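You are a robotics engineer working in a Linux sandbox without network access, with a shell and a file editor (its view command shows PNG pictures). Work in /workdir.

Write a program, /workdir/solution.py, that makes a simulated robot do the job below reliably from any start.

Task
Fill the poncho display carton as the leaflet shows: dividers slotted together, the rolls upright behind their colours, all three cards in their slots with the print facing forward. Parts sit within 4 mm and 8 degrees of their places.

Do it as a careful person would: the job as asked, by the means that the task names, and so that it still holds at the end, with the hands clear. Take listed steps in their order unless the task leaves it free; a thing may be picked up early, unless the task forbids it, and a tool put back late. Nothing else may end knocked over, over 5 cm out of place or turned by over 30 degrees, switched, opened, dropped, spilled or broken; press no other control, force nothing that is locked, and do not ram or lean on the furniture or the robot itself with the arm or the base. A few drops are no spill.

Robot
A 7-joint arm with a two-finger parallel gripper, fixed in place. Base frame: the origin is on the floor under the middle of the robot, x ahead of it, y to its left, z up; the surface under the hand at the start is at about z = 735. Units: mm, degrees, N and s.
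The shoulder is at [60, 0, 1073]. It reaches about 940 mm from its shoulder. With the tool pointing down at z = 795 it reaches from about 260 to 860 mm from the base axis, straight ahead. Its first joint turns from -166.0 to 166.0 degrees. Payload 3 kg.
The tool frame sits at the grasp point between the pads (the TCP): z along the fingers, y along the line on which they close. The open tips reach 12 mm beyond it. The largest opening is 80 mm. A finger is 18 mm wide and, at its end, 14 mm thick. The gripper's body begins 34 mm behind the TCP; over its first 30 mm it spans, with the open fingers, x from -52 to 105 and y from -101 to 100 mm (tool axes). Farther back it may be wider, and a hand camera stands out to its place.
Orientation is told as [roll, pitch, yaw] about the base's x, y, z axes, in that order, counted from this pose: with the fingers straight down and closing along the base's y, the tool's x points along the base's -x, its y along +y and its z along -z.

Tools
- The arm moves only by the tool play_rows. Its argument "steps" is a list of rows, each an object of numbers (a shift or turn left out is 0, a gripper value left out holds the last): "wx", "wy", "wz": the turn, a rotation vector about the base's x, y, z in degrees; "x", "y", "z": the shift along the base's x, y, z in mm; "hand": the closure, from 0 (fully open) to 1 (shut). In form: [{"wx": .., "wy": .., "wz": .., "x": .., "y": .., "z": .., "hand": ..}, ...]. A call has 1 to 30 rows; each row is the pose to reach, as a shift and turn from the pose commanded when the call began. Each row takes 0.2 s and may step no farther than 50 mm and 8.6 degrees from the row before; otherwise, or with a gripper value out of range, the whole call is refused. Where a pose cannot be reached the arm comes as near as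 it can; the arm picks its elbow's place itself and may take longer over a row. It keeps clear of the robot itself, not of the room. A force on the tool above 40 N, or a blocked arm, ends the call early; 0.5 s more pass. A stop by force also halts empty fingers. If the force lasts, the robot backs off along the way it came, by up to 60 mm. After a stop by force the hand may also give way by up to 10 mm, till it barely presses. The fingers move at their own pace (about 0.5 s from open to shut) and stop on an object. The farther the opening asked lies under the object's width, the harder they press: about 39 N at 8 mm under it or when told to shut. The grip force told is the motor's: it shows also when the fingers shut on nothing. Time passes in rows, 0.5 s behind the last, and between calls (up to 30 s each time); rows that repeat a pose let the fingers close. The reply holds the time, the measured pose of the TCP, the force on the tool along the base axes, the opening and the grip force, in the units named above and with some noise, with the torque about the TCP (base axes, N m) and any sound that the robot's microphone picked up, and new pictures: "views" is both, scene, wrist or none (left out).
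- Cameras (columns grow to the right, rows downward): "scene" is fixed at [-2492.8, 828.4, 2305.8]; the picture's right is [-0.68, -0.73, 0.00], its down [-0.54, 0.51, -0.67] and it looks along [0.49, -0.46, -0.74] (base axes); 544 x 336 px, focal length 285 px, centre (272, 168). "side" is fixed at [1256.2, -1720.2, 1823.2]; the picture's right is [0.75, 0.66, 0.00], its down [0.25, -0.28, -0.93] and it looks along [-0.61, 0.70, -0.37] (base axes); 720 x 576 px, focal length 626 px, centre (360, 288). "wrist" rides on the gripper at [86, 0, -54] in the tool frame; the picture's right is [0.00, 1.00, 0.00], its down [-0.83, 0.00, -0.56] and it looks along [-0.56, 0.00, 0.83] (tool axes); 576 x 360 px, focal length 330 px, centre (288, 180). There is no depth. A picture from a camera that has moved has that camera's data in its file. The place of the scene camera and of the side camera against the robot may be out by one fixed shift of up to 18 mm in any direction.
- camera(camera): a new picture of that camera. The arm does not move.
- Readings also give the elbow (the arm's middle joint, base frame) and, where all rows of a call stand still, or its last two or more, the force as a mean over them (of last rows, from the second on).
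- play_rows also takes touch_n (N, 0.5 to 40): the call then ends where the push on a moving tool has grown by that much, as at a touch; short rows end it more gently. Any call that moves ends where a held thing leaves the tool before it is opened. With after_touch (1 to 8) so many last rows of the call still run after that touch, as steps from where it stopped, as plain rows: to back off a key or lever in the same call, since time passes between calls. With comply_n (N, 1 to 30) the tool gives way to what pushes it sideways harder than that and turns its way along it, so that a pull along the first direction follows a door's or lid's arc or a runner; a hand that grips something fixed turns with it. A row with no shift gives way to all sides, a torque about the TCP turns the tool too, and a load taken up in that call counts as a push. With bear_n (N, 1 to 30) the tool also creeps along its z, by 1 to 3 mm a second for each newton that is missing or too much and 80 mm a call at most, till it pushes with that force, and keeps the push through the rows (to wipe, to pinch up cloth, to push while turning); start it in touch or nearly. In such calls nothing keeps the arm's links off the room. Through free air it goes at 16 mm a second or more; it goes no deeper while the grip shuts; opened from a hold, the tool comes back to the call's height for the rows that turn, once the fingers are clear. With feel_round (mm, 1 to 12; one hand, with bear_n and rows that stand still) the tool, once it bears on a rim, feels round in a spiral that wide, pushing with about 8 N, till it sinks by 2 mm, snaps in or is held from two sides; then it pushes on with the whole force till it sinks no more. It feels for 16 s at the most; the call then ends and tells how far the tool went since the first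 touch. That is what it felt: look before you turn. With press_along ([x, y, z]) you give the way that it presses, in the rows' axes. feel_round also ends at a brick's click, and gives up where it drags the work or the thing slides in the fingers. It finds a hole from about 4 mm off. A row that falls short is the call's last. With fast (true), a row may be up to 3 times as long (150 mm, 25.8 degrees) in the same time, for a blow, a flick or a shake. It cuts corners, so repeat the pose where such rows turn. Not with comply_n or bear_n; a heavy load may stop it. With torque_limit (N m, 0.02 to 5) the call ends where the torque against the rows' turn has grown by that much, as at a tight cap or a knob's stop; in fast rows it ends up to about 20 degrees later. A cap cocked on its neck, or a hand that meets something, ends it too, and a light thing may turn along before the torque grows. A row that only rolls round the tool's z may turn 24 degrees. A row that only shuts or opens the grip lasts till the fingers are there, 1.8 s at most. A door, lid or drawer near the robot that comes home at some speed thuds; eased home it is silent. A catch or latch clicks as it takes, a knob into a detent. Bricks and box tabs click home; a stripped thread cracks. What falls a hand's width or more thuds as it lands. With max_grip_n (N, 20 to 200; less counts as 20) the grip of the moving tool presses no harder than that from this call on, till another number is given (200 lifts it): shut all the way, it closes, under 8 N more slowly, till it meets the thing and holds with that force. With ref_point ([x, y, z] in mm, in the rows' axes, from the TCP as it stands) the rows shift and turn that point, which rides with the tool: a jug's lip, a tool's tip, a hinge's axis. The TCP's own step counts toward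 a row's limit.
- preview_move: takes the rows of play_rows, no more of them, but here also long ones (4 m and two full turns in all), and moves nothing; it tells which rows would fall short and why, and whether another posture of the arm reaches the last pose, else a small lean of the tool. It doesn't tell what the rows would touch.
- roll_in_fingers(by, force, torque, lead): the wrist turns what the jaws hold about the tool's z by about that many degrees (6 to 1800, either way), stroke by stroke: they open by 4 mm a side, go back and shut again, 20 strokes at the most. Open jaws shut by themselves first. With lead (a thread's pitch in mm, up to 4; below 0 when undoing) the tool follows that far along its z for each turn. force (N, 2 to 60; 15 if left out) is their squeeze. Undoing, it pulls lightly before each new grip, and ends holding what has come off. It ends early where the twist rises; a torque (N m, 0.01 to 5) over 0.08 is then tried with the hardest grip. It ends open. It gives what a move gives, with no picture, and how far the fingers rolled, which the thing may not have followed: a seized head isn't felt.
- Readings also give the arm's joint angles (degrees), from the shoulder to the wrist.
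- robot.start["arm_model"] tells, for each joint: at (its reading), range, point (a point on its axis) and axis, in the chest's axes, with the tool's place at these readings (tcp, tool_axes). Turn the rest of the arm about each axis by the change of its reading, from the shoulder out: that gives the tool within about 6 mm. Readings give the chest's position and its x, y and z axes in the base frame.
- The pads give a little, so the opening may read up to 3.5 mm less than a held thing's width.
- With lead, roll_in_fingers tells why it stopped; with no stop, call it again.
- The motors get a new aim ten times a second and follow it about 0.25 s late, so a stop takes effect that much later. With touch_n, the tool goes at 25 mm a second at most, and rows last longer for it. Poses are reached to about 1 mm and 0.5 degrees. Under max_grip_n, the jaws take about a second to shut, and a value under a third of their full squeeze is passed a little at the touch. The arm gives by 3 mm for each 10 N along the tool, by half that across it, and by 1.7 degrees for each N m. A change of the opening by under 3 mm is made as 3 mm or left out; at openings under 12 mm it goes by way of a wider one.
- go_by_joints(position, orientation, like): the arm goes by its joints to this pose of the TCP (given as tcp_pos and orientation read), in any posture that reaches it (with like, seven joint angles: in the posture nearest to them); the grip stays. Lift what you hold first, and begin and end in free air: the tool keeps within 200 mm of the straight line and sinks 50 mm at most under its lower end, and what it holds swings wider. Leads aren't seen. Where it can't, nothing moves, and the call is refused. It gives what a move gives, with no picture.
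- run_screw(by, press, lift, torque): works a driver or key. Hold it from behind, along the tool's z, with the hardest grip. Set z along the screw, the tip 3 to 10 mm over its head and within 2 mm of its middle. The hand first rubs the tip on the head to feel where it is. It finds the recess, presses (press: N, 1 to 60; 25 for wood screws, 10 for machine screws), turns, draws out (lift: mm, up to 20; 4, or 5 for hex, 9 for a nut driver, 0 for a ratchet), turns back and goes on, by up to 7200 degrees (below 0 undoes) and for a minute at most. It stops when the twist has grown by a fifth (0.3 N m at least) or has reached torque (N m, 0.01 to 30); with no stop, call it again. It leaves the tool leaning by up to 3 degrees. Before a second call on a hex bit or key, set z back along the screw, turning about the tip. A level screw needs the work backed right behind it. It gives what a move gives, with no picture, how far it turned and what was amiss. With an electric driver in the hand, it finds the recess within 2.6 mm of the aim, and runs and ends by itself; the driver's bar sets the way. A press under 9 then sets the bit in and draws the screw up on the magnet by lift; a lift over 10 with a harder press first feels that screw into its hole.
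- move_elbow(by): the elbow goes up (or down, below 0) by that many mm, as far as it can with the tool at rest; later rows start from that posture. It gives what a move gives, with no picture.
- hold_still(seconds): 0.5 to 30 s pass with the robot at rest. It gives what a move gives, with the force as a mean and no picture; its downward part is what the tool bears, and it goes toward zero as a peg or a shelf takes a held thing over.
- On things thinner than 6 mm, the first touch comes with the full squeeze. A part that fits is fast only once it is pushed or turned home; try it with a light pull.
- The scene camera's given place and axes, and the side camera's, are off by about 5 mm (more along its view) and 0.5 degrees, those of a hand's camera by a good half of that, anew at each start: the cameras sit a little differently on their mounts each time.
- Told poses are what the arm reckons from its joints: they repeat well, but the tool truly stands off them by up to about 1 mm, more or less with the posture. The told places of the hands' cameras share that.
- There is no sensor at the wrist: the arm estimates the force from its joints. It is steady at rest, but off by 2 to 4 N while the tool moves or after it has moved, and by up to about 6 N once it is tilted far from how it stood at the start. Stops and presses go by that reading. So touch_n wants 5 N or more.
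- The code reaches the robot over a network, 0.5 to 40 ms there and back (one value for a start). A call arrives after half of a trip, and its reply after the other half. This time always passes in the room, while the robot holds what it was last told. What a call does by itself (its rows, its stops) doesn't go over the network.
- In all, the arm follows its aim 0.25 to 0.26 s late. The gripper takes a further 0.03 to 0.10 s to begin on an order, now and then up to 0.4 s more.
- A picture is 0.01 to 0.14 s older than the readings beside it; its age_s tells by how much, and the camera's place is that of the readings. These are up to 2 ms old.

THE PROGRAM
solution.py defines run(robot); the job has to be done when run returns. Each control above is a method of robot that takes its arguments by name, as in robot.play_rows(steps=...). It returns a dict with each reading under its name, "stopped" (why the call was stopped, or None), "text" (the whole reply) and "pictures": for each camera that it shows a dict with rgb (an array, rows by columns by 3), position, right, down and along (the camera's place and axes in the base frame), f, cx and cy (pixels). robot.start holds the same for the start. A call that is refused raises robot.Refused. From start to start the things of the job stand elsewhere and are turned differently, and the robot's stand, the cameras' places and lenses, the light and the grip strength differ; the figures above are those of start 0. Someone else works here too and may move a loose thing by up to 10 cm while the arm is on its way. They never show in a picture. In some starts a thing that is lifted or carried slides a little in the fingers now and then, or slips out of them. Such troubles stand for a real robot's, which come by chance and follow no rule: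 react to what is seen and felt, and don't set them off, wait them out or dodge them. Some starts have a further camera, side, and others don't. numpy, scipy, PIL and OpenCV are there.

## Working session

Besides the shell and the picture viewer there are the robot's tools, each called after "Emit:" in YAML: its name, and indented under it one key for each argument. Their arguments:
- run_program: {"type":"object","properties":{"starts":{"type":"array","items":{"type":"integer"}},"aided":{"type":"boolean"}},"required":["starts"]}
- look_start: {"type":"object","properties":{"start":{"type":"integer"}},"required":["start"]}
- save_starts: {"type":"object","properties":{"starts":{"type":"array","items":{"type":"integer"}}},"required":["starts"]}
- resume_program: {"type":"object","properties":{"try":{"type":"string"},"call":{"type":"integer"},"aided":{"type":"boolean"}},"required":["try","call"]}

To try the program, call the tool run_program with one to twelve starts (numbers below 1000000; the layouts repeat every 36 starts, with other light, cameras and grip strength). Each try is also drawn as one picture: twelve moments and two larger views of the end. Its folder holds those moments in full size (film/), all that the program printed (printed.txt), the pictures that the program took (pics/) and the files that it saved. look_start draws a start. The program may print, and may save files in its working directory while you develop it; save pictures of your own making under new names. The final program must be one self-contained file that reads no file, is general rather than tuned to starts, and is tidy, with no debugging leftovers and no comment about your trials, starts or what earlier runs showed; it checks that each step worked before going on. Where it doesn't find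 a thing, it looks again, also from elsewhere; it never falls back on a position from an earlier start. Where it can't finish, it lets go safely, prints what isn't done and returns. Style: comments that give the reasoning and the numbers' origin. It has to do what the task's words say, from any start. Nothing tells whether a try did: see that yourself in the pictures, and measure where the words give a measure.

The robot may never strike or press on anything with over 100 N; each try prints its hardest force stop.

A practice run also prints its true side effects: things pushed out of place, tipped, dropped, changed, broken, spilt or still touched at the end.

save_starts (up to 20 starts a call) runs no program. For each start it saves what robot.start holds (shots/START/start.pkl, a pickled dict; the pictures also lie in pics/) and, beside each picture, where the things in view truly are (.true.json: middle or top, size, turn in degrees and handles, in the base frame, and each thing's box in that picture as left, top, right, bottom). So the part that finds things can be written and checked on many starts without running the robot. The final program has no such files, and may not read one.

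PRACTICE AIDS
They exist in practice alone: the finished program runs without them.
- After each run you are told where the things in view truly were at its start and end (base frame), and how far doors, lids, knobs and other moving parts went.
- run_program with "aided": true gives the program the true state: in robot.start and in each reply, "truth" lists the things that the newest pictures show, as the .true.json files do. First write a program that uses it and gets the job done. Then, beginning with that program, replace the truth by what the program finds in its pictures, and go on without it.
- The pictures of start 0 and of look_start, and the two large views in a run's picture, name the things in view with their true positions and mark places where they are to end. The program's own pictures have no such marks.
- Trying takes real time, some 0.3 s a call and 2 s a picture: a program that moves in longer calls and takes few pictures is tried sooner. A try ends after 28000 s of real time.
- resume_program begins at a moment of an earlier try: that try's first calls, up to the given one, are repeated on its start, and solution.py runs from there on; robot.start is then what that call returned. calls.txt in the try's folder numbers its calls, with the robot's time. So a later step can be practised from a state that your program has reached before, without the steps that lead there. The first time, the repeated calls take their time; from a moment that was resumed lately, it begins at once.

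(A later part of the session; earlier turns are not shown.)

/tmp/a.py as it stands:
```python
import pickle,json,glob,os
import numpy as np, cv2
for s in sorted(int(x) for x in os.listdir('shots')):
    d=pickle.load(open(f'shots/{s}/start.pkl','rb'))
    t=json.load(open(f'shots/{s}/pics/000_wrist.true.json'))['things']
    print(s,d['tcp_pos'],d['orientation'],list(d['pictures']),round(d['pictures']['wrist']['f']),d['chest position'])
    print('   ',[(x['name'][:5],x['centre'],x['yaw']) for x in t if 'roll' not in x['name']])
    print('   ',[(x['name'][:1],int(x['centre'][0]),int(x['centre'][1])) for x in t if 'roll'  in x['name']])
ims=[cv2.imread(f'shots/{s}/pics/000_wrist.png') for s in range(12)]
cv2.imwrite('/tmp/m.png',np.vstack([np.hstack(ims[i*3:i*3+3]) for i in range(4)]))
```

View /tmp/m.png

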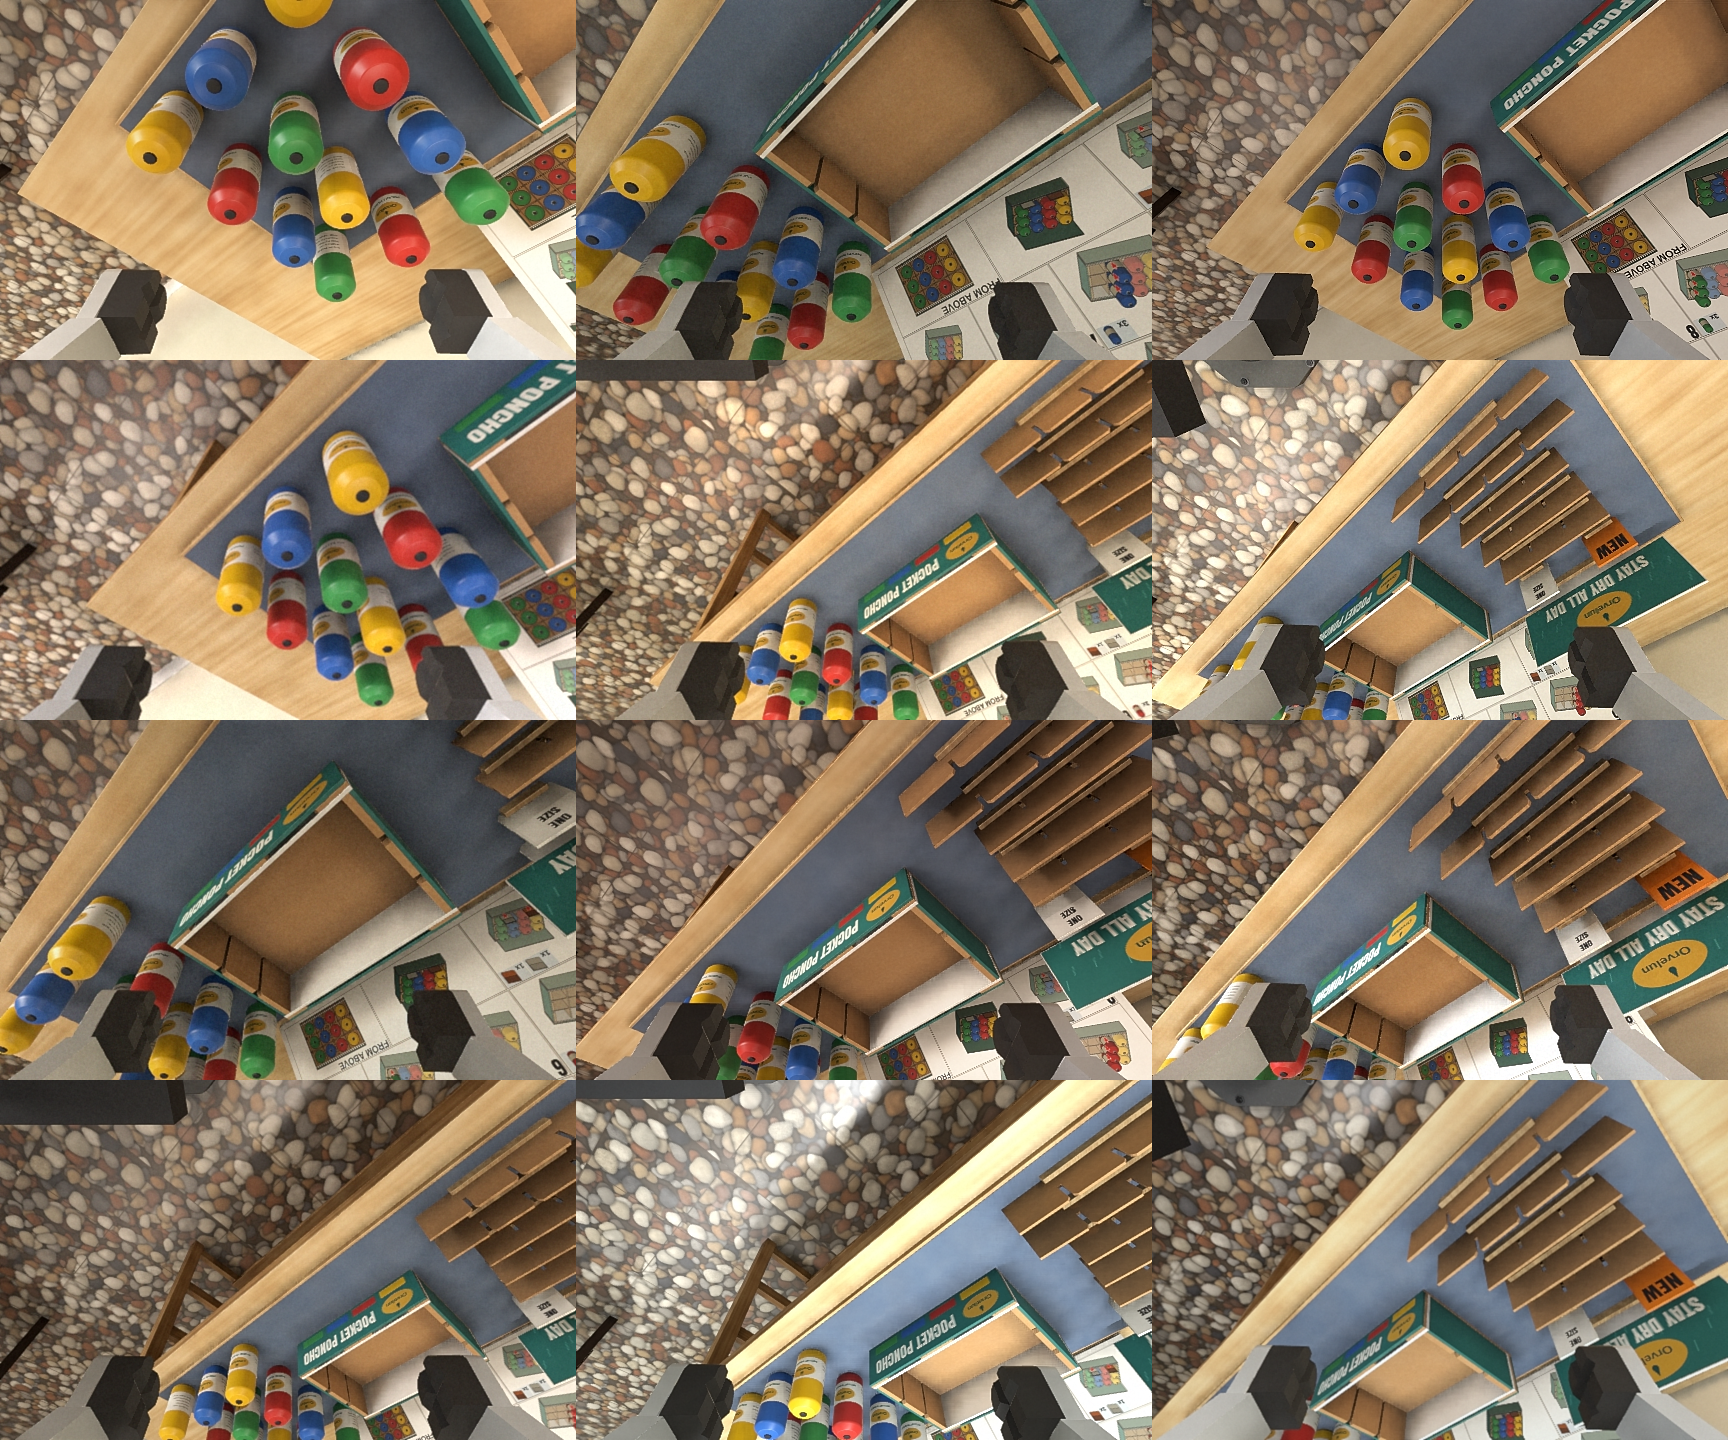

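```bash
cd /workdir; python3 /tmp/a.py | cut -c1-330 | tail -n +61; cat shots/*/pics/*.true.json | grep -o '"name": "[^"]*"' | sort | uniq -c
```

```text
20 [431.4, 222.2, 1015.4] [0.0, 0.0, 0.0] ['scene', 'wrist', 'side'] 330 [0.1, -0.2, 1073.2]
    [('long ', [60.0, 590.0, 774.0], -45.0), ('long ', [91.0, 621.0, 774.0], -45.0), ('short', [121.0, 651.0, 774.0], -45.0), ('short', [151.0, 682.0, 774.0], -45.0), ('short', [182.0, 712.0, 774.0], -45.0)]
    [('y', 511, 141), ('y', 571, 328), ('y', 397, 270), ('r', 571, 212), ('r', 629, 386), ('r', 455, 328), ('b', 641, 273), ('b', 455, 212), ('b', 513, 386), ('g', 687, 328), ('g', 513, 270)]
21 [363.8, 168.8, 1110.4] [0.0, 0.1, 0.0] ['scene', 'wrist', 'side'] 330 [0.3, -0.0, 1073.0]
    [('long ', [60.0, 520.0, 774.0], -45.0), ('long ', [91.0, 550.0, 774.0], -45.0), ('short', [121.0, 581.0, 774.0], -45.0), ('short', [151.0, 611.0, 774.0], -45.0), ('short', [182.0, 641.0, 774.0], -45.0)]
    [('y', 513, 83), ('y', 593, 252), ('y', 397, 199), ('r', 571, 141), ('r', 629, 315), ('r', 455, 257), ('b', 653, 197), ('b', 455, 141), ('b', 513, 315), ('g', 709, 257), ('g', 513, 199)]
22 [414.4, 128.5, 1007.8] [0.0, 0.0, 0.0] ['scene', 'wrist', 'side'] 330 [-0.1, -0.0, 1072.9]
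    [('long ', [95.0, 626.0, 774.0], -45.0), ('long ', [126.0, 656.0, 774.0], -45.0), ('short', [156.0, 687.0, 774.0], -45.0), ('short', [187.0, 717.0, 774.0], -45.0), ('short', [217.0, 747.0, 774.0], -45.0)]
    [('y', 549, 190), ('y', 607, 363), ('y', 428, 317), ('r', 607, 247), ('r', 646, 416), ('r', 491, 363), ('b', 665, 305), ('b', 491, 247), ('b', 549, 421), ('g', 723, 363), ('g', 538, 301)]
23 [-77.6, 369.5, 1082.8] [0.0, -0.2, 0.1] ['scene', 'wrist', 'side'] 330 [-0.0, -0.1, 1073.0]
    [('long ', [-11.0, 590.0, 774.0], -45.0), ('long ', [20.0, 621.0, 774.0], -45.0), ('short', [50.0, 651.0, 774.0], -45.0), ('short', [81.0, 682.0, 774.0], -45.0), ('short', [111.0, 712.0, 774.0], -45.0)]
    [('y', 450, 148), ('y', 501, 328), ('y', 327, 270), ('r', 501, 212), ('r', 559, 386), ('r', 385, 328), ('b', 559, 270), ('b', 385, 212), ('b', 443, 386), ('g', 617, 328), ('g', 443, 270)]
24 [339.9, 444.6, 1088.8] [0.0, 0.0, 0.0] ['scene', 'wrist', 'side'] 330 [-0.0, -0.2, 1073.1]
    [('long ', [95.0, 626.0, 774.0], -45.0), ('long ', [126.0, 656.0, 774.0], -45.0), ('short', [156.0, 687.0, 774.0], -45.0), ('short', [187.0, 717.0, 774.0], -45.0), ('short', [217.0, 747.0, 774.0], -45.0)]
    [('y', 549, 189), ('y', 607, 363), ('y', 433, 305), ('r', 607, 247), ('r', 665, 421), ('r', 491, 363), ('b', 665, 305), ('b', 491, 247), ('b', 534, 426), ('g', 723, 363), ('g', 549, 305)]
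25 [501.6, 40.5, 1010.5] [0.0, 0.0, 0.0] ['scene', 'wrist', 'side'] 330 [0.1, 0.0, 1073.0]
    [('long ', [202.0, 590.0, 774.0], -45.0), ('long ', [232.0, 621.0, 774.0], -45.0), ('short', [262.0, 651.0, 774.0], -45.0), ('short', [293.0, 682.0, 774.0], -45.0), ('short', [323.0, 712.0, 774.0], -45.0)]
    [('y', 655, 154), ('y', 713, 328), ('y', 540, 288), ('r', 713, 212), ('r', 771, 386), ('r', 597, 328), ('b', 771, 270), ('b', 597, 212), ('b', 655, 386), ('g', 829, 328), ('g', 655, 270)]
26 [412.4, 255.5, 1049.8] [0.0, 0.1, -0.1] ['scene', 'wrist', 'side'] 330 [0.1, -0.2, 1073.0]
    [('long ', [95.0, 484.0, 774.0], -45.0), ('long ', [126.0, 515.0, 774.0], -45.0), ('short', [156.0, 545.0, 774.0], -45.0), ('short', [187.0, 576.0, 774.0], -45.0), ('short', [217.0, 606.0, 774.0], -45.0)]
    [('y', 549, 48), ('y', 607, 222), ('y', 433, 164), ('r', 607, 106), ('r', 681, 281), ('r', 491, 222), ('b', 665, 164), ('b', 491, 106), ('b', 549, 280), ('g', 723, 222), ('g', 549, 164)]
27 [210.1, 473.7, 1076.4] [0.0, 0.0, 0.0] ['scene', 'wrist', 'side'] 330 [-0.0, 0.0, 1073.1]
    [('long ', [95.0, 555.0, 774.0], -45.0), ('long ', [126.0, 585.0, 774.0], -45.0), ('short', [156.0, 616.0, 774.0], -45.0), ('short', [187.0, 646.0, 774.0], -45.0), ('short', [217.0, 677.0, 774.0], -45.0)]
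    [('y', 549, 119), ('y', 607, 293), ('y', 433, 235), ('r', 607, 177), ('r', 665, 351), ('r', 491, 293), ('b', 665, 235), ('b', 491, 177), ('b', 549, 351), ('g', 723, 293), ('g', 549, 235)]
28 [156.2, 494.1, 1060.2] [0.1, 0.0, -0.1] ['scene', 'wrist', 'side'] 330 [-0.0, -0.1, 1073.0]
    [('long ', [95.0, 484.0, 774.0], -45.0), ('long ', [126.0, 515.0, 774.0], -45.0), ('short', [156.0, 545.0, 774.0], -45.0), ('short', [187.0, 576.0, 774.0], -45.0), ('short', [217.0, 606.0, 774.0], -45.0)]
    [('y', 549, 48), ('y', 607, 222), ('y', 433, 164), ('r', 607, 106), ('r', 665, 280), ('r', 491, 222), ('b', 665, 164), ('b', 491, 106), ('b', 549, 280), ('g', 743, 214), ('g', 549, 164)]
29 [366.9, 169.6, 1045.1] [0.0, 0.0, 0.0] ['scene', 'wrist', 'side'] 330 [-0.2, -0.2, 1072.9]
    [('long ', [95.0, 555.0, 774.0], -45.0), ('long ', [126.0, 585.0, 774.0], -45.0), ('short', [156.0, 616.0, 774.0], -45.0), ('short', [187.0, 646.0, 774.0], -45.0), ('short', [217.0, 677.0, 774.0], -45.0)]
    [('y', 549, 119), ('y', 607, 293), ('y', 433, 235), ('r', 607, 177), ('r', 665, 351), ('r', 491, 293), ('b', 665, 235), ('b', 491, 177), ('b', 549, 351), ('g', 733, 291), ('g', 549, 235)]
30 [195.6, 354.0, 1108.7] [0.0, 0.0, 0.0] ['scene', 'wrist', 'side'] 330 [-0.2, 0.0, 1073.1]
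    [('long ', [131.0, 590.0, 774.0], -45.0), ('long ', [161.0, 621.0, 774.0], -45.0), ('short', [192.0, 651.0, 774.0], -45.0), ('short', [222.0, 682.0, 774.0], -45.0), ('short', [252.0, 712.0, 774.0], -45.0)]
    [('y', 584, 154), ('y', 642, 328), ('y', 468, 270), ('r', 642, 212), ('r', 700, 386), ('r', 526, 328), ('b', 700, 270), ('b', 526, 212), ('b', 584, 386), ('g', 758, 328), ('g', 584, 270)]
31 [392.8, 119.2, 1034.9] [0.0, 0.0, 0.0] ['scene', 'wrist', 'side'] 330 [-0.0, 0.2, 1073.0]
    [('long ', [60.0, 520.0, 774.0], -45.0), ('long ', [91.0, 550.0, 774.0], -45.0), ('short', [121.0, 581.0, 774.0], -45.0), ('short', [151.0, 611.0, 774.0], -45.0), ('short', [182.0, 641.0, 774.0], -45.0)]
    [('y', 513, 83), ('y', 571, 257), ('y', 397, 199), ('r', 571, 141), ('r', 629, 315), ('r', 455, 257), ('b', 629, 199), ('b', 455, 141), ('b', 513, 315), ('g', 696, 241), ('g', 513, 199)]
32 [422.6, -361.3, 1014.4] [0.0, 0.0, 0.0] ['scene', 'wrist', 'side'] 330 [-0.1, 0.3, 1073.1]
    [('long ', [460.0, 225.0, 774.0], -90.0), ('long ', [503.0, 225.0, 774.0], -90.0), ('short', [546.0, 225.0, 774.0], -90.0), ('short', [589.0, 225.0, 774.0], -90.0), ('short', [632.0, 225.0, 774.0], -90.0)]
    [('y', 472, -404), ('y', 636, -322), ('y', 472, -240), ('r', 554, -404), ('r', 718, -322), ('r', 554, -240), ('b', 636, -404), ('b', 472, -322), ('b', 636, -240), ('g', 718, -404), ('g', 554, -322)]
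33 [235.9, 407.7, 1022.3] [0.0, 0.0, 0.0] ['scene', 'wrist', 'side'] 330 [0.1, -0.0, 1073.0]
    [('long ', [131.0, 590.0, 774.0], -45.0), ('long ', [161.0, 621.0, 774.0], -45.0), ('short', [192.0, 651.0, 774.0], -45.0), ('short', [222.0, 682.0, 774.0], -45.0), ('short', [252.0, 712.0, 774.0], -45.0)]
    [('y', 601, 153), ('y', 639, 315), ('y', 473, 261), ('r', 642, 212), ('r', 697, 370), ('r', 526, 328), ('b', 702, 254), ('b', 539, 212), ('b', 584, 386), ('g', 758, 328), ('g', 584, 270)]
34 [392.8, 42.8, 1049.8] [0.0, 0.0, 0.0] ['scene', 'wrist', 'side'] 330 [0.0, -0.0, 1073.0]
    [('long ', [460.0, 225.0, 774.0], -90.0), ('long ', [503.0, 225.0, 774.0], -90.0), ('short', [546.0, 225.0, 774.0], -90.0), ('short', [589.0, 225.0, 774.0], -90.0), ('short', [632.0, 225.0, 774.0], -90.0)]
    [('y', 472, -404), ('y', 636, -322), ('y', 472, -240), ('r', 554, -404), ('r', 718, -322), ('r', 559, -223), ('b', 639, -390), ('b', 472, -322), ('b', 636, -240), ('g', 718, -404), ('g', 554, -322)]
35 [369.4, 161.6, 1096.3] [0.0, 0.1, -0.1] ['scene', 'wrist', 'side'] 330 [-0.0, -0.3, 1073.0]
    [('long ', [25.0, 626.0, 774.0], -45.0), ('long ', [55.0, 656.0, 774.0], -45.0), ('short', [86.0, 687.0, 774.0], -45.0), ('short', [116.0, 717.0, 774.0], -45.0), ('short', [146.0, 747.0, 774.0], -45.0)]
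    [('y', 478, 189), ('y', 536, 363), ('y', 362, 305), ('r', 536, 247), ('r', 589, 405), ('r', 420, 363), ('b', 594, 305), ('b', 420, 247), ('b', 478, 421), ('g', 652, 363), ('g', 478, 305)]
36 [118.8, 403.6, 1047.4] [-0.1, 0.1, -0.1] ['scene', 'wrist', 'side'] 330 [0.1, -0.1, 1072.9]
    [('long ', [95.0, 555.0, 774.0], -45.0), ('long ', [126.0, 585.0, 774.0], -45.0), ('short', [156.0, 616.0, 774.0], -45.0), ('short', [187.0, 646.0, 774.0], -45.0), ('short', [217.0, 677.0, 774.0], -45.0)]
    [('y', 549, 119), ('y', 611, 281), ('y', 433, 235), ('r', 607, 177), ('r', 665, 351), ('r', 491, 293), ('b', 665, 235), ('b', 491, 177), ('b', 549, 351), ('g', 722, 282), ('g', 549, 235)]
37 [410.1, 281.7, 1106.2] [0.0, 0.0, 0.1] ['scene', 'wrist', 'side'] 330 [0.2, 0.1, 1073.0]
    [('long ', [95.0, 555.0, 774.0], -45.0), ('long ', [126.0, 585.0, 774.0], -45.0), ('short', [156.0, 616.0, 774.0], -45.0), ('short', [187.0, 646.0, 774.0], -45.0), ('short', [217.0, 677.0, 774.0], -45.0)]
    [('y', 549, 119), ('y', 607, 293), ('y', 433, 235), ('r', 613, 161), ('r', 665, 351), ('r', 491, 293), ('b', 665, 235), ('b', 491, 177), ('b', 549, 351), ('g', 740, 286), ('g', 549, 235)]
72 [88.2, 363.0, 1011.9] [0.0, 0.0, 0.0] ['scene', 'wrist', 'side'] 330 [-0.1, -0.0, 1073.0]
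    [('long ', [95.0, 555.0, 774.0], -45.0), ('long ', [126.0, 585.0, 774.0], -45.0), ('short', [156.0, 616.0, 774.0], -45.0), ('short', [187.0, 646.0, 774.0], -45.0), ('short', [217.0, 677.0, 774.0], -45.0)]
    [('y', 549, 119), ('y', 611, 281), ('y', 433, 235), ('r', 607, 177), ('r', 665, 351), ('r', 491, 293), ('b', 665, 235), ('b', 491, 177), ('b', 549, 351), ('g', 722, 282), ('g', 549, 235)]
73 [417.6, 155.5, 1108.6] [0.0, 0.0, 0.0] ['scene', 'wrist', 'side'] 330 [0.1, 0.2, 1073.1]
    [('long ', [95.0, 555.0, 774.0], -45.0), ('long ', [126.0, 585.0, 774.0], -45.0), ('short', [156.0, 616.0, 774.0], -45.0), ('short', [187.0, 646.0, 774.0], -45.0), ('short', [217.0, 677.0, 774.0], -45.0)]
    [('y', 549, 119), ('y', 607, 293), ('y', 433, 235), ('r', 613, 161), ('r', 665, 351), ('r', 491, 293), ('b', 665, 235), ('b', 491, 177), ('b', 549, 351), ('g', 740, 286), ('g', 549, 235)]
    360 "name": "blue poncho roll"
    240 "name": "green poncho roll"
    240 "name": "long divider"
    360 "name": "red poncho roll"
    360 "name": "short divider"
    360 "name": "yellow poncho roll"
```

```bash
mkdir -p /workdir/dev; cd /workdir; cat > dev/base.py <<'E'
import numpy as np, cv2, pickle, math
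from scipy.spatial.transform import Rotation as Rot
R0=np.diag([-1.,1.,-1.])
def Rof(o): return Rot.from_euler('xyz',o,degrees=True).as_matrix()@R0
def Oof(R): return Rot.from_matrix(R@R0).as_euler('xyz',degrees=True)
class Arm:
    def __init__(s,robot):
        s.r=robot; s.last=robot.start
        s.p=np.array(s.last['tcp_pos'],float); s.R=Rof(s.last['orientation']); s.pics=[]
    def go(s,p,R,hand=None,step=45,ang=8,**kw):
        p=np.array(p,float)
        while True:
            d=p-s.p; w=Rot.from_matrix(R@s.R.T).as_rotvec(degrees=True)
            n=max(1,int(np.ceil(max(np.linalg.norm(d)/step,np.linalg.norm(w)/ang))))
            m=min(n,30); rows=[]
            for i in range(1,m+1):
                a=d*i/n; b=w*i/n
                row=dict(x=a[0],y=a[1],z=a[2],wx=b[0],wy=b[1],wz=b[2])
                row={k:float(v) for k,v in row.items()}
                if hand is not None: row['hand']=hand
                rows.append(row)
            s.last=s.r.play_rows(steps=rows,**kw)
            if s.last['stopped']:
                print('STOP',s.last['text'])
                s.p=np.array(s.last['tcp_pos'],float); s.R=Rof(s.last['orientation']); return s.last
            s.p=s.p+a; s.R=Rot.from_rotvec(b,degrees=True).as_matrix()@s.R
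            if m==n: return s.last
    def pic(s,name=''):
        r=s.r.camera(camera='wrist'); p=r['pictures']['wrist']
        print('pic',len(s.pics),name,r.get('tcp_pos'),r.get('orientation'),p['position'])
        s.pics.append(dict(p,name=name,tcp=r.get('tcp_pos'),ori=r.get('orientation')))
        return p
    def save(s): pickle.dump(s.pics,open('pics.pkl','wb'))
E
cat dev/base.py > solution.py; cat >> solution.py <<'E'
def run(robot):
    A=Arm(robot)
    th=45.
    W=Rot.from_euler('z',th,degrees=True).as_matrix()
    def go(u,v,z,pitch=0,yaw=0,roll=0):
        r=A.go(W@[u,v,z],W@Rof([roll,pitch,yaw]))
        print(r['text'])
    go(430,0,1100); A.pic('over')
    r=robot.camera(camera='wrist'); print(r['text'], r.keys())
    go(430,300,1100); A.pic('over')
    go(430,-250,1100); A.pic('over')
    for v in (-150,0,150,300):
        go(600,v,1020,pitch=-20); A.pic('leaf')
    for v in (330,60,-220):
        go(600,v,1080,pitch=34); A.pic('top')
    go(450,60,950); A.pic('carton')
    go(380,60,880,pitch=-20); A.pic('cartonfront')
    go(400,325,950); A.pic('div')
    go(560,325,980); A.pic('cards')
    A.save()
E
```

```text
(no output)
```

Emit:
run_program:
  starts: [0]

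```text
start 0: the program ran to its end; ended at 30 s after 29 calls; force stops 0; side effects: none; picture: runs/004_start0/film.png
truly, at the start (base frame, mm): long divider middle [95.0, 555.0, 774.0], turned -45.0 degrees; long divider middle [126.0, 585.0, 774.0], turned -45.0 degrees; short divider middle [156.0, 616.0, 774.0], turned -45.0 degrees; short divider middle [187.0, 646.0, 774.0], turned -45.0 degrees; short divider middle [217.0, 677.0, 774.0], turned -45.0 degrees; yellow poncho roll middle [549.0, 119.0, 796.0], turned -36.0 degrees; yellow poncho roll middle [611.0, 281.0, 796.0], turned 65.0 degrees; yellow poncho roll middle [433.0, 235.0, 796.0], turned -70.0 degrees; red poncho roll middle [607.0, 177.0, 796.0], turned -35.0 degrees; red poncho roll middle [665.0, 351.0, 796.0], turned -50.0 degrees; red poncho roll middle [491.0, 293.0, 796.0], turned -69.0 degrees; blue poncho roll middle [665.0, 235.0, 796.0], turned -34.0 degrees; blue poncho roll middle [491.0, 177.0, 796.0], turned -53.0 degrees; blue poncho roll middle [549.0, 351.0, 796.0], turned -68.0 degrees; green poncho roll middle [722.0, 282.0, 796.0], turned 55.0 degrees; green poncho roll middle [549.0, 235.0, 796.0], turned -52.0 degrees
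truly, at the end (base frame, mm): long divider middle [95.0, 555.0, 774.0], turned -45.0 degrees; long divider middle [126.0, 585.0, 774.0], turned -45.0 degrees; short divider middle [156.0, 616.0, 774.0], turned -45.0 degrees; short divider middle [187.0, 646.0, 774.0], turned -45.0 degrees; short divider middle [217.0, 677.0, 774.0], turned -45.0 degrees; yellow poncho roll middle [549.0, 119.0, 796.0], turned -36.0 degrees; yellow poncho roll middle [611.0, 281.0, 796.0], turned 65.0 degrees; yellow poncho roll middle [433.0, 235.0, 796.0], turned -70.0 degrees; red poncho roll middle [607.0, 177.0, 796.0], turned -35.0 degrees; red poncho roll middle [665.0, 351.0, 796.0], turned -50.0 degrees; red poncho roll middle [491.0, 293.0, 796.0], turned -69.0 degrees; blue poncho roll middle [665.0, 235.0, 796.0], turned -34.0 degrees; blue poncho roll middle [491.0, 177.0, 796.0], turned -53.0 degrees; blue poncho roll middle [549.0, 351.0, 796.0], turned -68.0 degrees; green poncho roll middle [722.0, 282.0, 796.0], turned 55.0 degrees; green poncho roll middle [549.0, 235.0, 796.0], turned -52.0 degrees
0]
chest position: [-0.2, -0.0, 1073.0]
chest axes: [[1.0, 0.0, 0.0], [0.0, 1.0, 0.0], [0.0, 0.0, 1.0]]
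pic 8 top None None [ 350.2  434.5 1168.6]
time_s: 21.7
tcp_pos: [579.1, 268.5, 1077.5]
orientation: [0.2, 32.1, 45.1]
contact_force: [-1.0, -0.9, 1.2]
torque: [0.03, -0.17, -0.05]
gripper_width: 79.9
grip_force: 0.1
joint angles: [26.1, 28.4, 5.7, 75.8, -9.9, 107.2, -13.5]
elbow: [256.1, 104.9, 1312.0]
joints allow a turn about the tool's z of: [140.0, -210.0]
chest position: [-0.2, 0.1, 1073.0]
chest axes: [[1.0, -0.0001, 0.0], [0.0001, 1.0, -0.0001], [0.0, 0.0001, 1.0]]
pic 9 top None None [ 547.9  236.  1168.4]
time_s: 23.9
tcp_pos: [275.1, 361.0, 947.3]
orientation: [-0.2, -2.1, 44.7]
contact_force: [0.8, 2.4, 2.3]
torque: [-0.36, -0.18, -0.24]
gripper_width: 79.9
grip_force: 0.1
joint angles: [38.3, -11.9, 21.9, 152.2, 6.2, 37.0, 10.2]
elbow: [49.0, 30.1, 1398.0]
joints allow a turn about the tool's z of: [130.0, -230.0]
chest position: [-0.2, 0.1, 1073.0]
chest axes: [[1.0, 0.0, 0.0], [0.0, 1.0, -0.0001], [0.0, 0.0001, 1.0]]
pic 10 carton None None [211.8 298.  997.5]
time_s: 26.5
tcp_pos: [227.1, 309.5, 877.7]
orientation: [0.1, -22.0, 44.9]
contact_force: [0.6, 1.1, 1.2]
torque: [-0.46, -0.23, 0.03]
gripper_width: 79.9
grip_force: 0.0
joint angles: [29.5, -7.6, 51.0, 172.4, 50.8, -8.9, -15.2]
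elbow: [37.1, 61.2, 1393.1]
joints allow a turn about the tool's z of: [250.0, -200.0]
chest position: [-0.2, -0.0, 1073.0]
chest axes: [[1.0, 0.0, 0.0], [0.0, 1.0, 0.0], [0.0, 0.0, 1.0]]
pic 11 cartonfront None None [155.8 238.3 894.5]
time_s: 28.5
tcp_pos: [53.5, 511.0, 947.6]
orientation: [-0.4, -1.9, 44.8]
contact_force: [-1.2, 1.8, 0.9]
torque: [-0.41, -0.29, -0.23]
gripper_width: 79.9
grip_force: 0.0
joint angles: [-7.9, -24.2, 98.4, 133.1, 31.4, 46.5, 24.1]
elbow: [-68.0, 100.1, 1355.8]
joints allow a turn about the tool's z of: [0.0, -250.0]
chest position: [-0.2, -0.0, 1073.0]
chest axes: [[1.0, 0.0, 0.0], [0.0, 1.0, 0.0], [0.0, 0.0, 1.0]]
pic 12 div None None [ -9.5 448.9 998.1]
time_s: 29.9
tcp_pos: [166.8, 624.3, 977.6]
orientation: [-0.1, -1.8, 44.9]
contact_force: [-1.1, 0.4, 1.7]
torque: [-0.25, -0.29, -0.15]
gripper_width: 79.9
grip_force: 0.1
joint angles: [-48.5, -33.2, 121.6, 105.5, 31.8, 58.3, 15.6]
elbow: [-26.0, 203.0, 1314.2]
joints allow a turn about the tool's z of: [20.0, -240.0]
chest position: [-0.2, -0.1, 1073.0]
chest axes: [[1.0, 0.0, 0.0], [0.0, 1.0, 0.0001], [0.0, -0.0001, 1.0]]
pic 13 cards None None [ 104.4  562.3 1027.9]
```

```bash
cd /workdir/runs/004_start0; ls . pics film; cat calls.txt | cut -c1-200; grep -v -e chest -e torque -e grip printed.txt | head -90
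```

```text
.:
calls.txt
film
film.png
pics
pics.pkl
printed.txt
solution.py

film:
00_0s.png
01_0s.png
02_7s.png
03_7s.png
04_13s.png
05_13s.png
06_20s.png
07_20s.png
08_26s.png
09_26s.png
10_30s.png
11_30s.png

pics:
000_scene.json
000_scene.png
000_side.json
000_side.png
000_wrist.json
000_wrist.png
002_wrist.json
002_wrist.png
003_wrist.json
003_wrist.png
005_wrist.json
005_wrist.png
008_wrist.json
008_wrist.png
010_wrist.json
010_wrist.png
012_wrist.json
012_wrist.png
015_wrist.json
015_wrist.png
017_wrist.json
017_wrist.png
019_wrist.json
019_wrist.png
022_wrist.json
022_wrist.png
024_wrist.json
024_wrist.png
026_wrist.json
026_wrist.png
029_wrist.json
029_wrist.png
031_wrist.json
031_wrist.png
033_wrist.json
033_wrist.png
1 1.9 s play_rows
2 2.0 s camera
3 2.0 s camera
4 4.1 s play_rows
5 4.2 s camera
6 7.5 s play_rows
7 7.5 s camera
8 9.1 s play_rows
9 9.1 s camera
10 10.4 s play_rows
11 10.5 s camera
12 12.6 s play_rows
13 12.6 s camera
14 14.0 s play_rows
15 14.0 s camera
16 16.9 s play_rows
17 16.9 s camera
18 19.7 s play_rows
19 19.8 s camera
20 21.7 s play_rows
21 21.8 s camera
22 23.9 s play_rows
23 23.9 s camera
24 26.5 s play_rows
25 26.5 s camera
26 28.5 s play_rows
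27 28.5 s camera
28 29.9 s play_rows
29 29.9 s camera
time_s: 1.9
tcp_pos: [303.6, 303.6, 1099.8]
orientation: [0.1, -0.2, 45.0]
contact_force: [-1.5, -0.3, 1.7]
joint angles: [42.1, -29.7, 8.2, 143.6, 4.6, 65.8, 2.3]
elbow: [-12.0, -48.8, 1388.0]
joints allow a turn about the tool's z of: [130.0, -270.0]
pic 0 over None None [ 242.3  241.9 1152.8]
taken dict_keys(['stopped', 'text', 'taken', 'pictures'])
time_s: 4.1
tcp_pos: [91.4, 516.0, 1099.9]
orientation: [0.1, -0.1, 44.9]
contact_force: [0.6, 1.4, 2.2]
joint angles: [50.7, -7.9, 34.4, 121.8, 4.9, 64.7, 37.9]
elbow: [39.0, 48.0, 1395.0]
joints allow a turn about the tool's z of: [80.0, -250.0]
pic 1 over None None [  30.1  454.5 1153.1]
time_s: 7.5
tcp_pos: [481.4, 127.3, 1100.7]
orientation: [0.1, -0.1, 45.0]
contact_force: [-1.3, -0.5, 1.0]
joint angles: [29.5, -20.4, -11.7, 135.4, -4.3, 64.7, -24.7]
elbow: [38.0, -30.9, 1397.0]
joints allow a turn about the tool's z of: [150.0, -230.0]
pic 2 over None None [ 419.9   65.7 1153.6]
time_s: 9.1
tcp_pos: [530.3, 318.5, 1019.4]
orientation: [0.0, -19.7, 44.8]
contact_force: [-0.3, 1.0, -0.4]
joint angles: [37.5, -0.3, -3.7, 133.6, 8.0, 27.6, -17.5]
elbow: [127.3, 44.9, 1389.2]
joints allow a turn about the tool's z of: [130.0, -190.0]
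pic 3 leaf None None [ 459.1  247.8 1040.7]
time_s: 10.4
tcp_pos: [424.5, 424.2, 1020.5]
orientation: [-0.1, -19.9, 44.8]
contact_force: [-0.7, 0.3, 0.4]
joint angles: [43.8, -1.9, 5.6, 135.7, -3.4, 26.4, 7.4]
elbow: [106.1, 54.9, 1392.0]
joints allow a turn about the tool's z of: [110.0, -210.0]
pic 4 leaf None None [ 353.3  353.6 1041.1]
time_s: 12.6
tcp_pos: [318.5, 529.8, 1019.9]
orientation: [0.1, -19.9, 44.9]
contact_force: [1.6, 1.1, 0.2]
joint angles: [50.7, 3.3, 13.9, 128.7, -14.7, 30.1, 31.2]
elbow: [107.0, 87.9, 1383.8]
joints allow a turn about the tool's z of: [80.0, -240.0]
pic 5 leaf None None [ 247.7  459.  1040.7]
time_s: 14.0
tcp_pos: [212.9, 636.2, 1020.3]
orientation: [-0.1, -19.8, 44.8]
contact_force: [-0.5, 0.3, 0.4]
joint angles: [64.5, 14.5, 14.2, 112.7, -23.2, 38.6, 49.3]
elbow: [109.1, 150.2, 1359.0]
joints allow a turn about the tool's z of: [70.0, -280.0]
pic 6 leaf None None [ 142.   565.3 1041.2]
time_s: 16.9
tcp_pos: [191.7, 656.8, 1077.8]
orientation: [0.3, 32.1, 45.3]
contact_force: [0.6, 0.0, 1.6]
joint angles: [67.5, 58.3, 19.1, 27.2, 2.9, 122.4, 37.4]
elbow: [154.1, 296.1, 1173.0]
joints allow a turn about the tool's z of: [80.0, -250.0]
pic 7 top None None [ 160.2  624.4 1168.7]
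time_s: 19.7
tcp_pos: [382.0, 466.4, 1077.6]
orientation: [0.0, 32.1, 45.1]
contact_force: [-1.8, 0.2, 1.6]
joint angles: [42.2, 25.6, 14.5, 80.9, 0.2, 105.7, 12.1]
elbow: [201.0, 156.3, 1323.1]
joints allow a turn about the tool's z of: [110.0, -260.0]
pic 8 top None None [ 350.2  434.5 1168.6]
time_s: 21.7
tcp_pos: [579.1, 268.5, 1077.5]
orientation: [0.2, 32.1, 45.1]
contact_force: [-1.0, -0.9, 1.2]
joint angles: [26.1, 28.4, 5.7, 75.8, -9.9, 107.2, -13.5]
elbow: [256.1, 104.9, 1312.0]
joints allow a turn about the tool's z of: [140.0, -210.0]
pic 9 top None None [ 547.9  236.  1168.4]
time_s: 23.9
tcp_pos: [275.1, 361.0, 947.3]
orientation: [-0.2, -2.1, 44.7]
contact_force: [0.8, 2.4, 2.3]
joint angles: [38.3, -11.9, 21.9, 152.2, 6.2, 37.0, 10.2]
elbow: [49.0, 30.1, 1398.0]
joints allow a turn about the tool's z of: [130.0, -230.0]
pic 10 carton None None [211.8 298.  997.5]
time_s: 26.5
```

View /workdir/runs/004_start0/film.png

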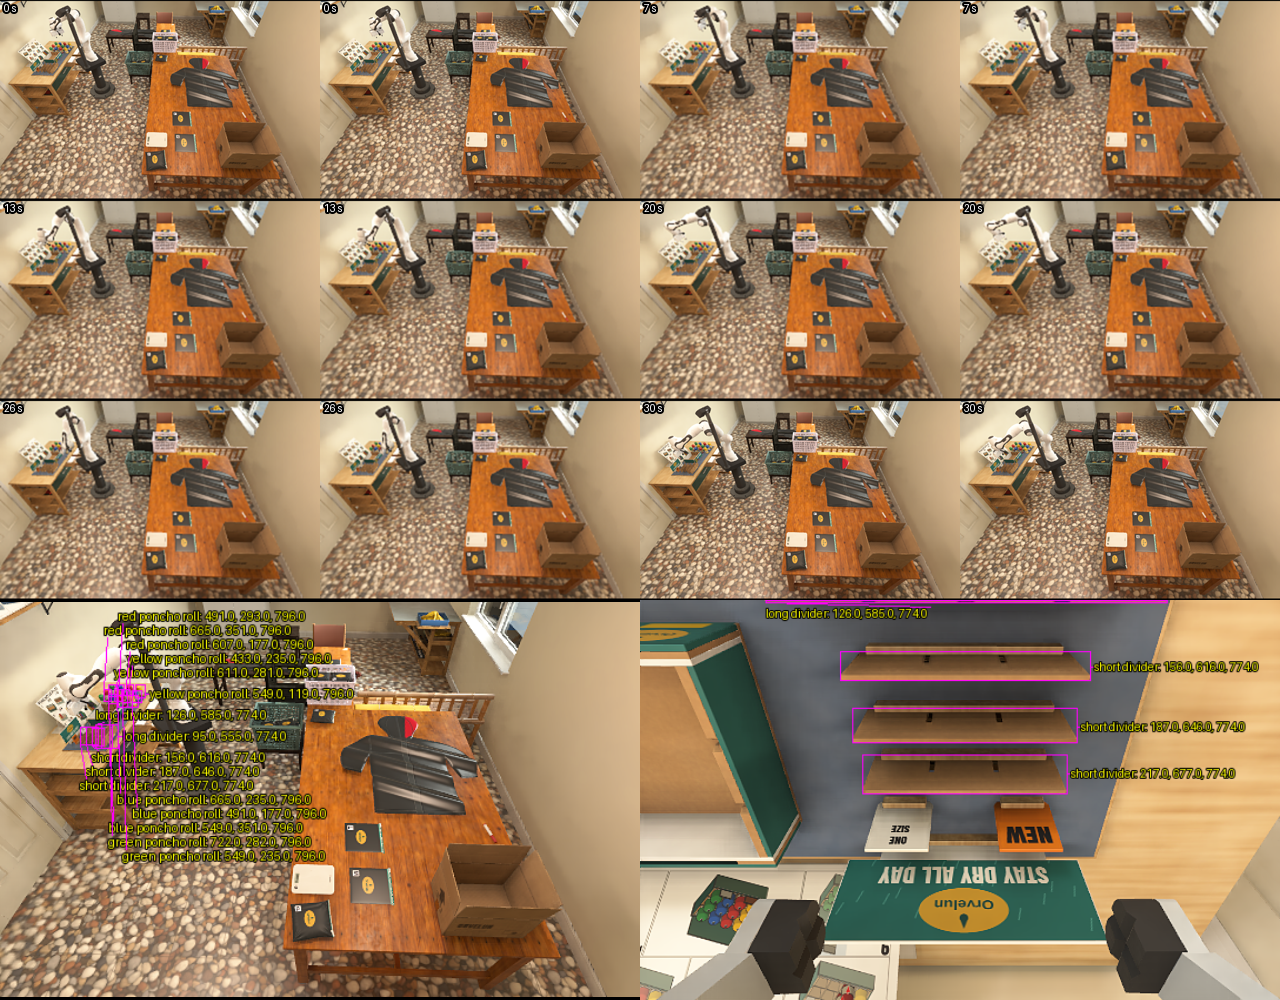

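```bash
cd /workdir; cat > dev/mont.py <<'E'
import sys,pickle,cv2,numpy as np
def mont(ims,cols,out,scale=1.0,flip=True,labels=None):
    L=[]
    for i,im in enumerate(ims):
        im=np.ascontiguousarray(im[::-1,::-1,::-1] if flip else im[:,:,::-1])
        if scale!=1: im=cv2.resize(im,None,fx=scale,fy=scale,interpolation=cv2.INTER_CUBIC)
        if labels: cv2.putText(im,str(labels[i]),(4,16),0,0.55,(255,0,255),2)
        L.append(im)
    while len(L)%cols: L.append(np.zeros_like(L[0]))
    cv2.imwrite(out,np.vstack([np.hstack(L[i:i+cols]) for i in range(0,len(L),cols)]))
if __name__=='__main__':
    P=pickle.load(open(sys.argv[1]+'/pics.pkl','rb'))
    idx=[int(x) for x in sys.argv[2].split(',')]
    mont([P[i]['rgb'] for i in idx],int(sys.argv[3]),sys.argv[5] if len(sys.argv)>5 else '/tmp/m.png',float(sys.argv[4]),labels=[f"{i} {P[i].get('name','')}" for i in idx])
E
python3 dev/mont.py runs/004_start0 3,4,5,6 2 1.7 /tmp/m1.png; python3 dev/mont.py runs/004_start0 0,1,2,7,8,9 2 1.4 /tmp/m2.png;  python3 dev/mont.py runs/004_start0 10,11,12,13 2 1.7 /tmp/m3.png
```

```text
(no output)
```

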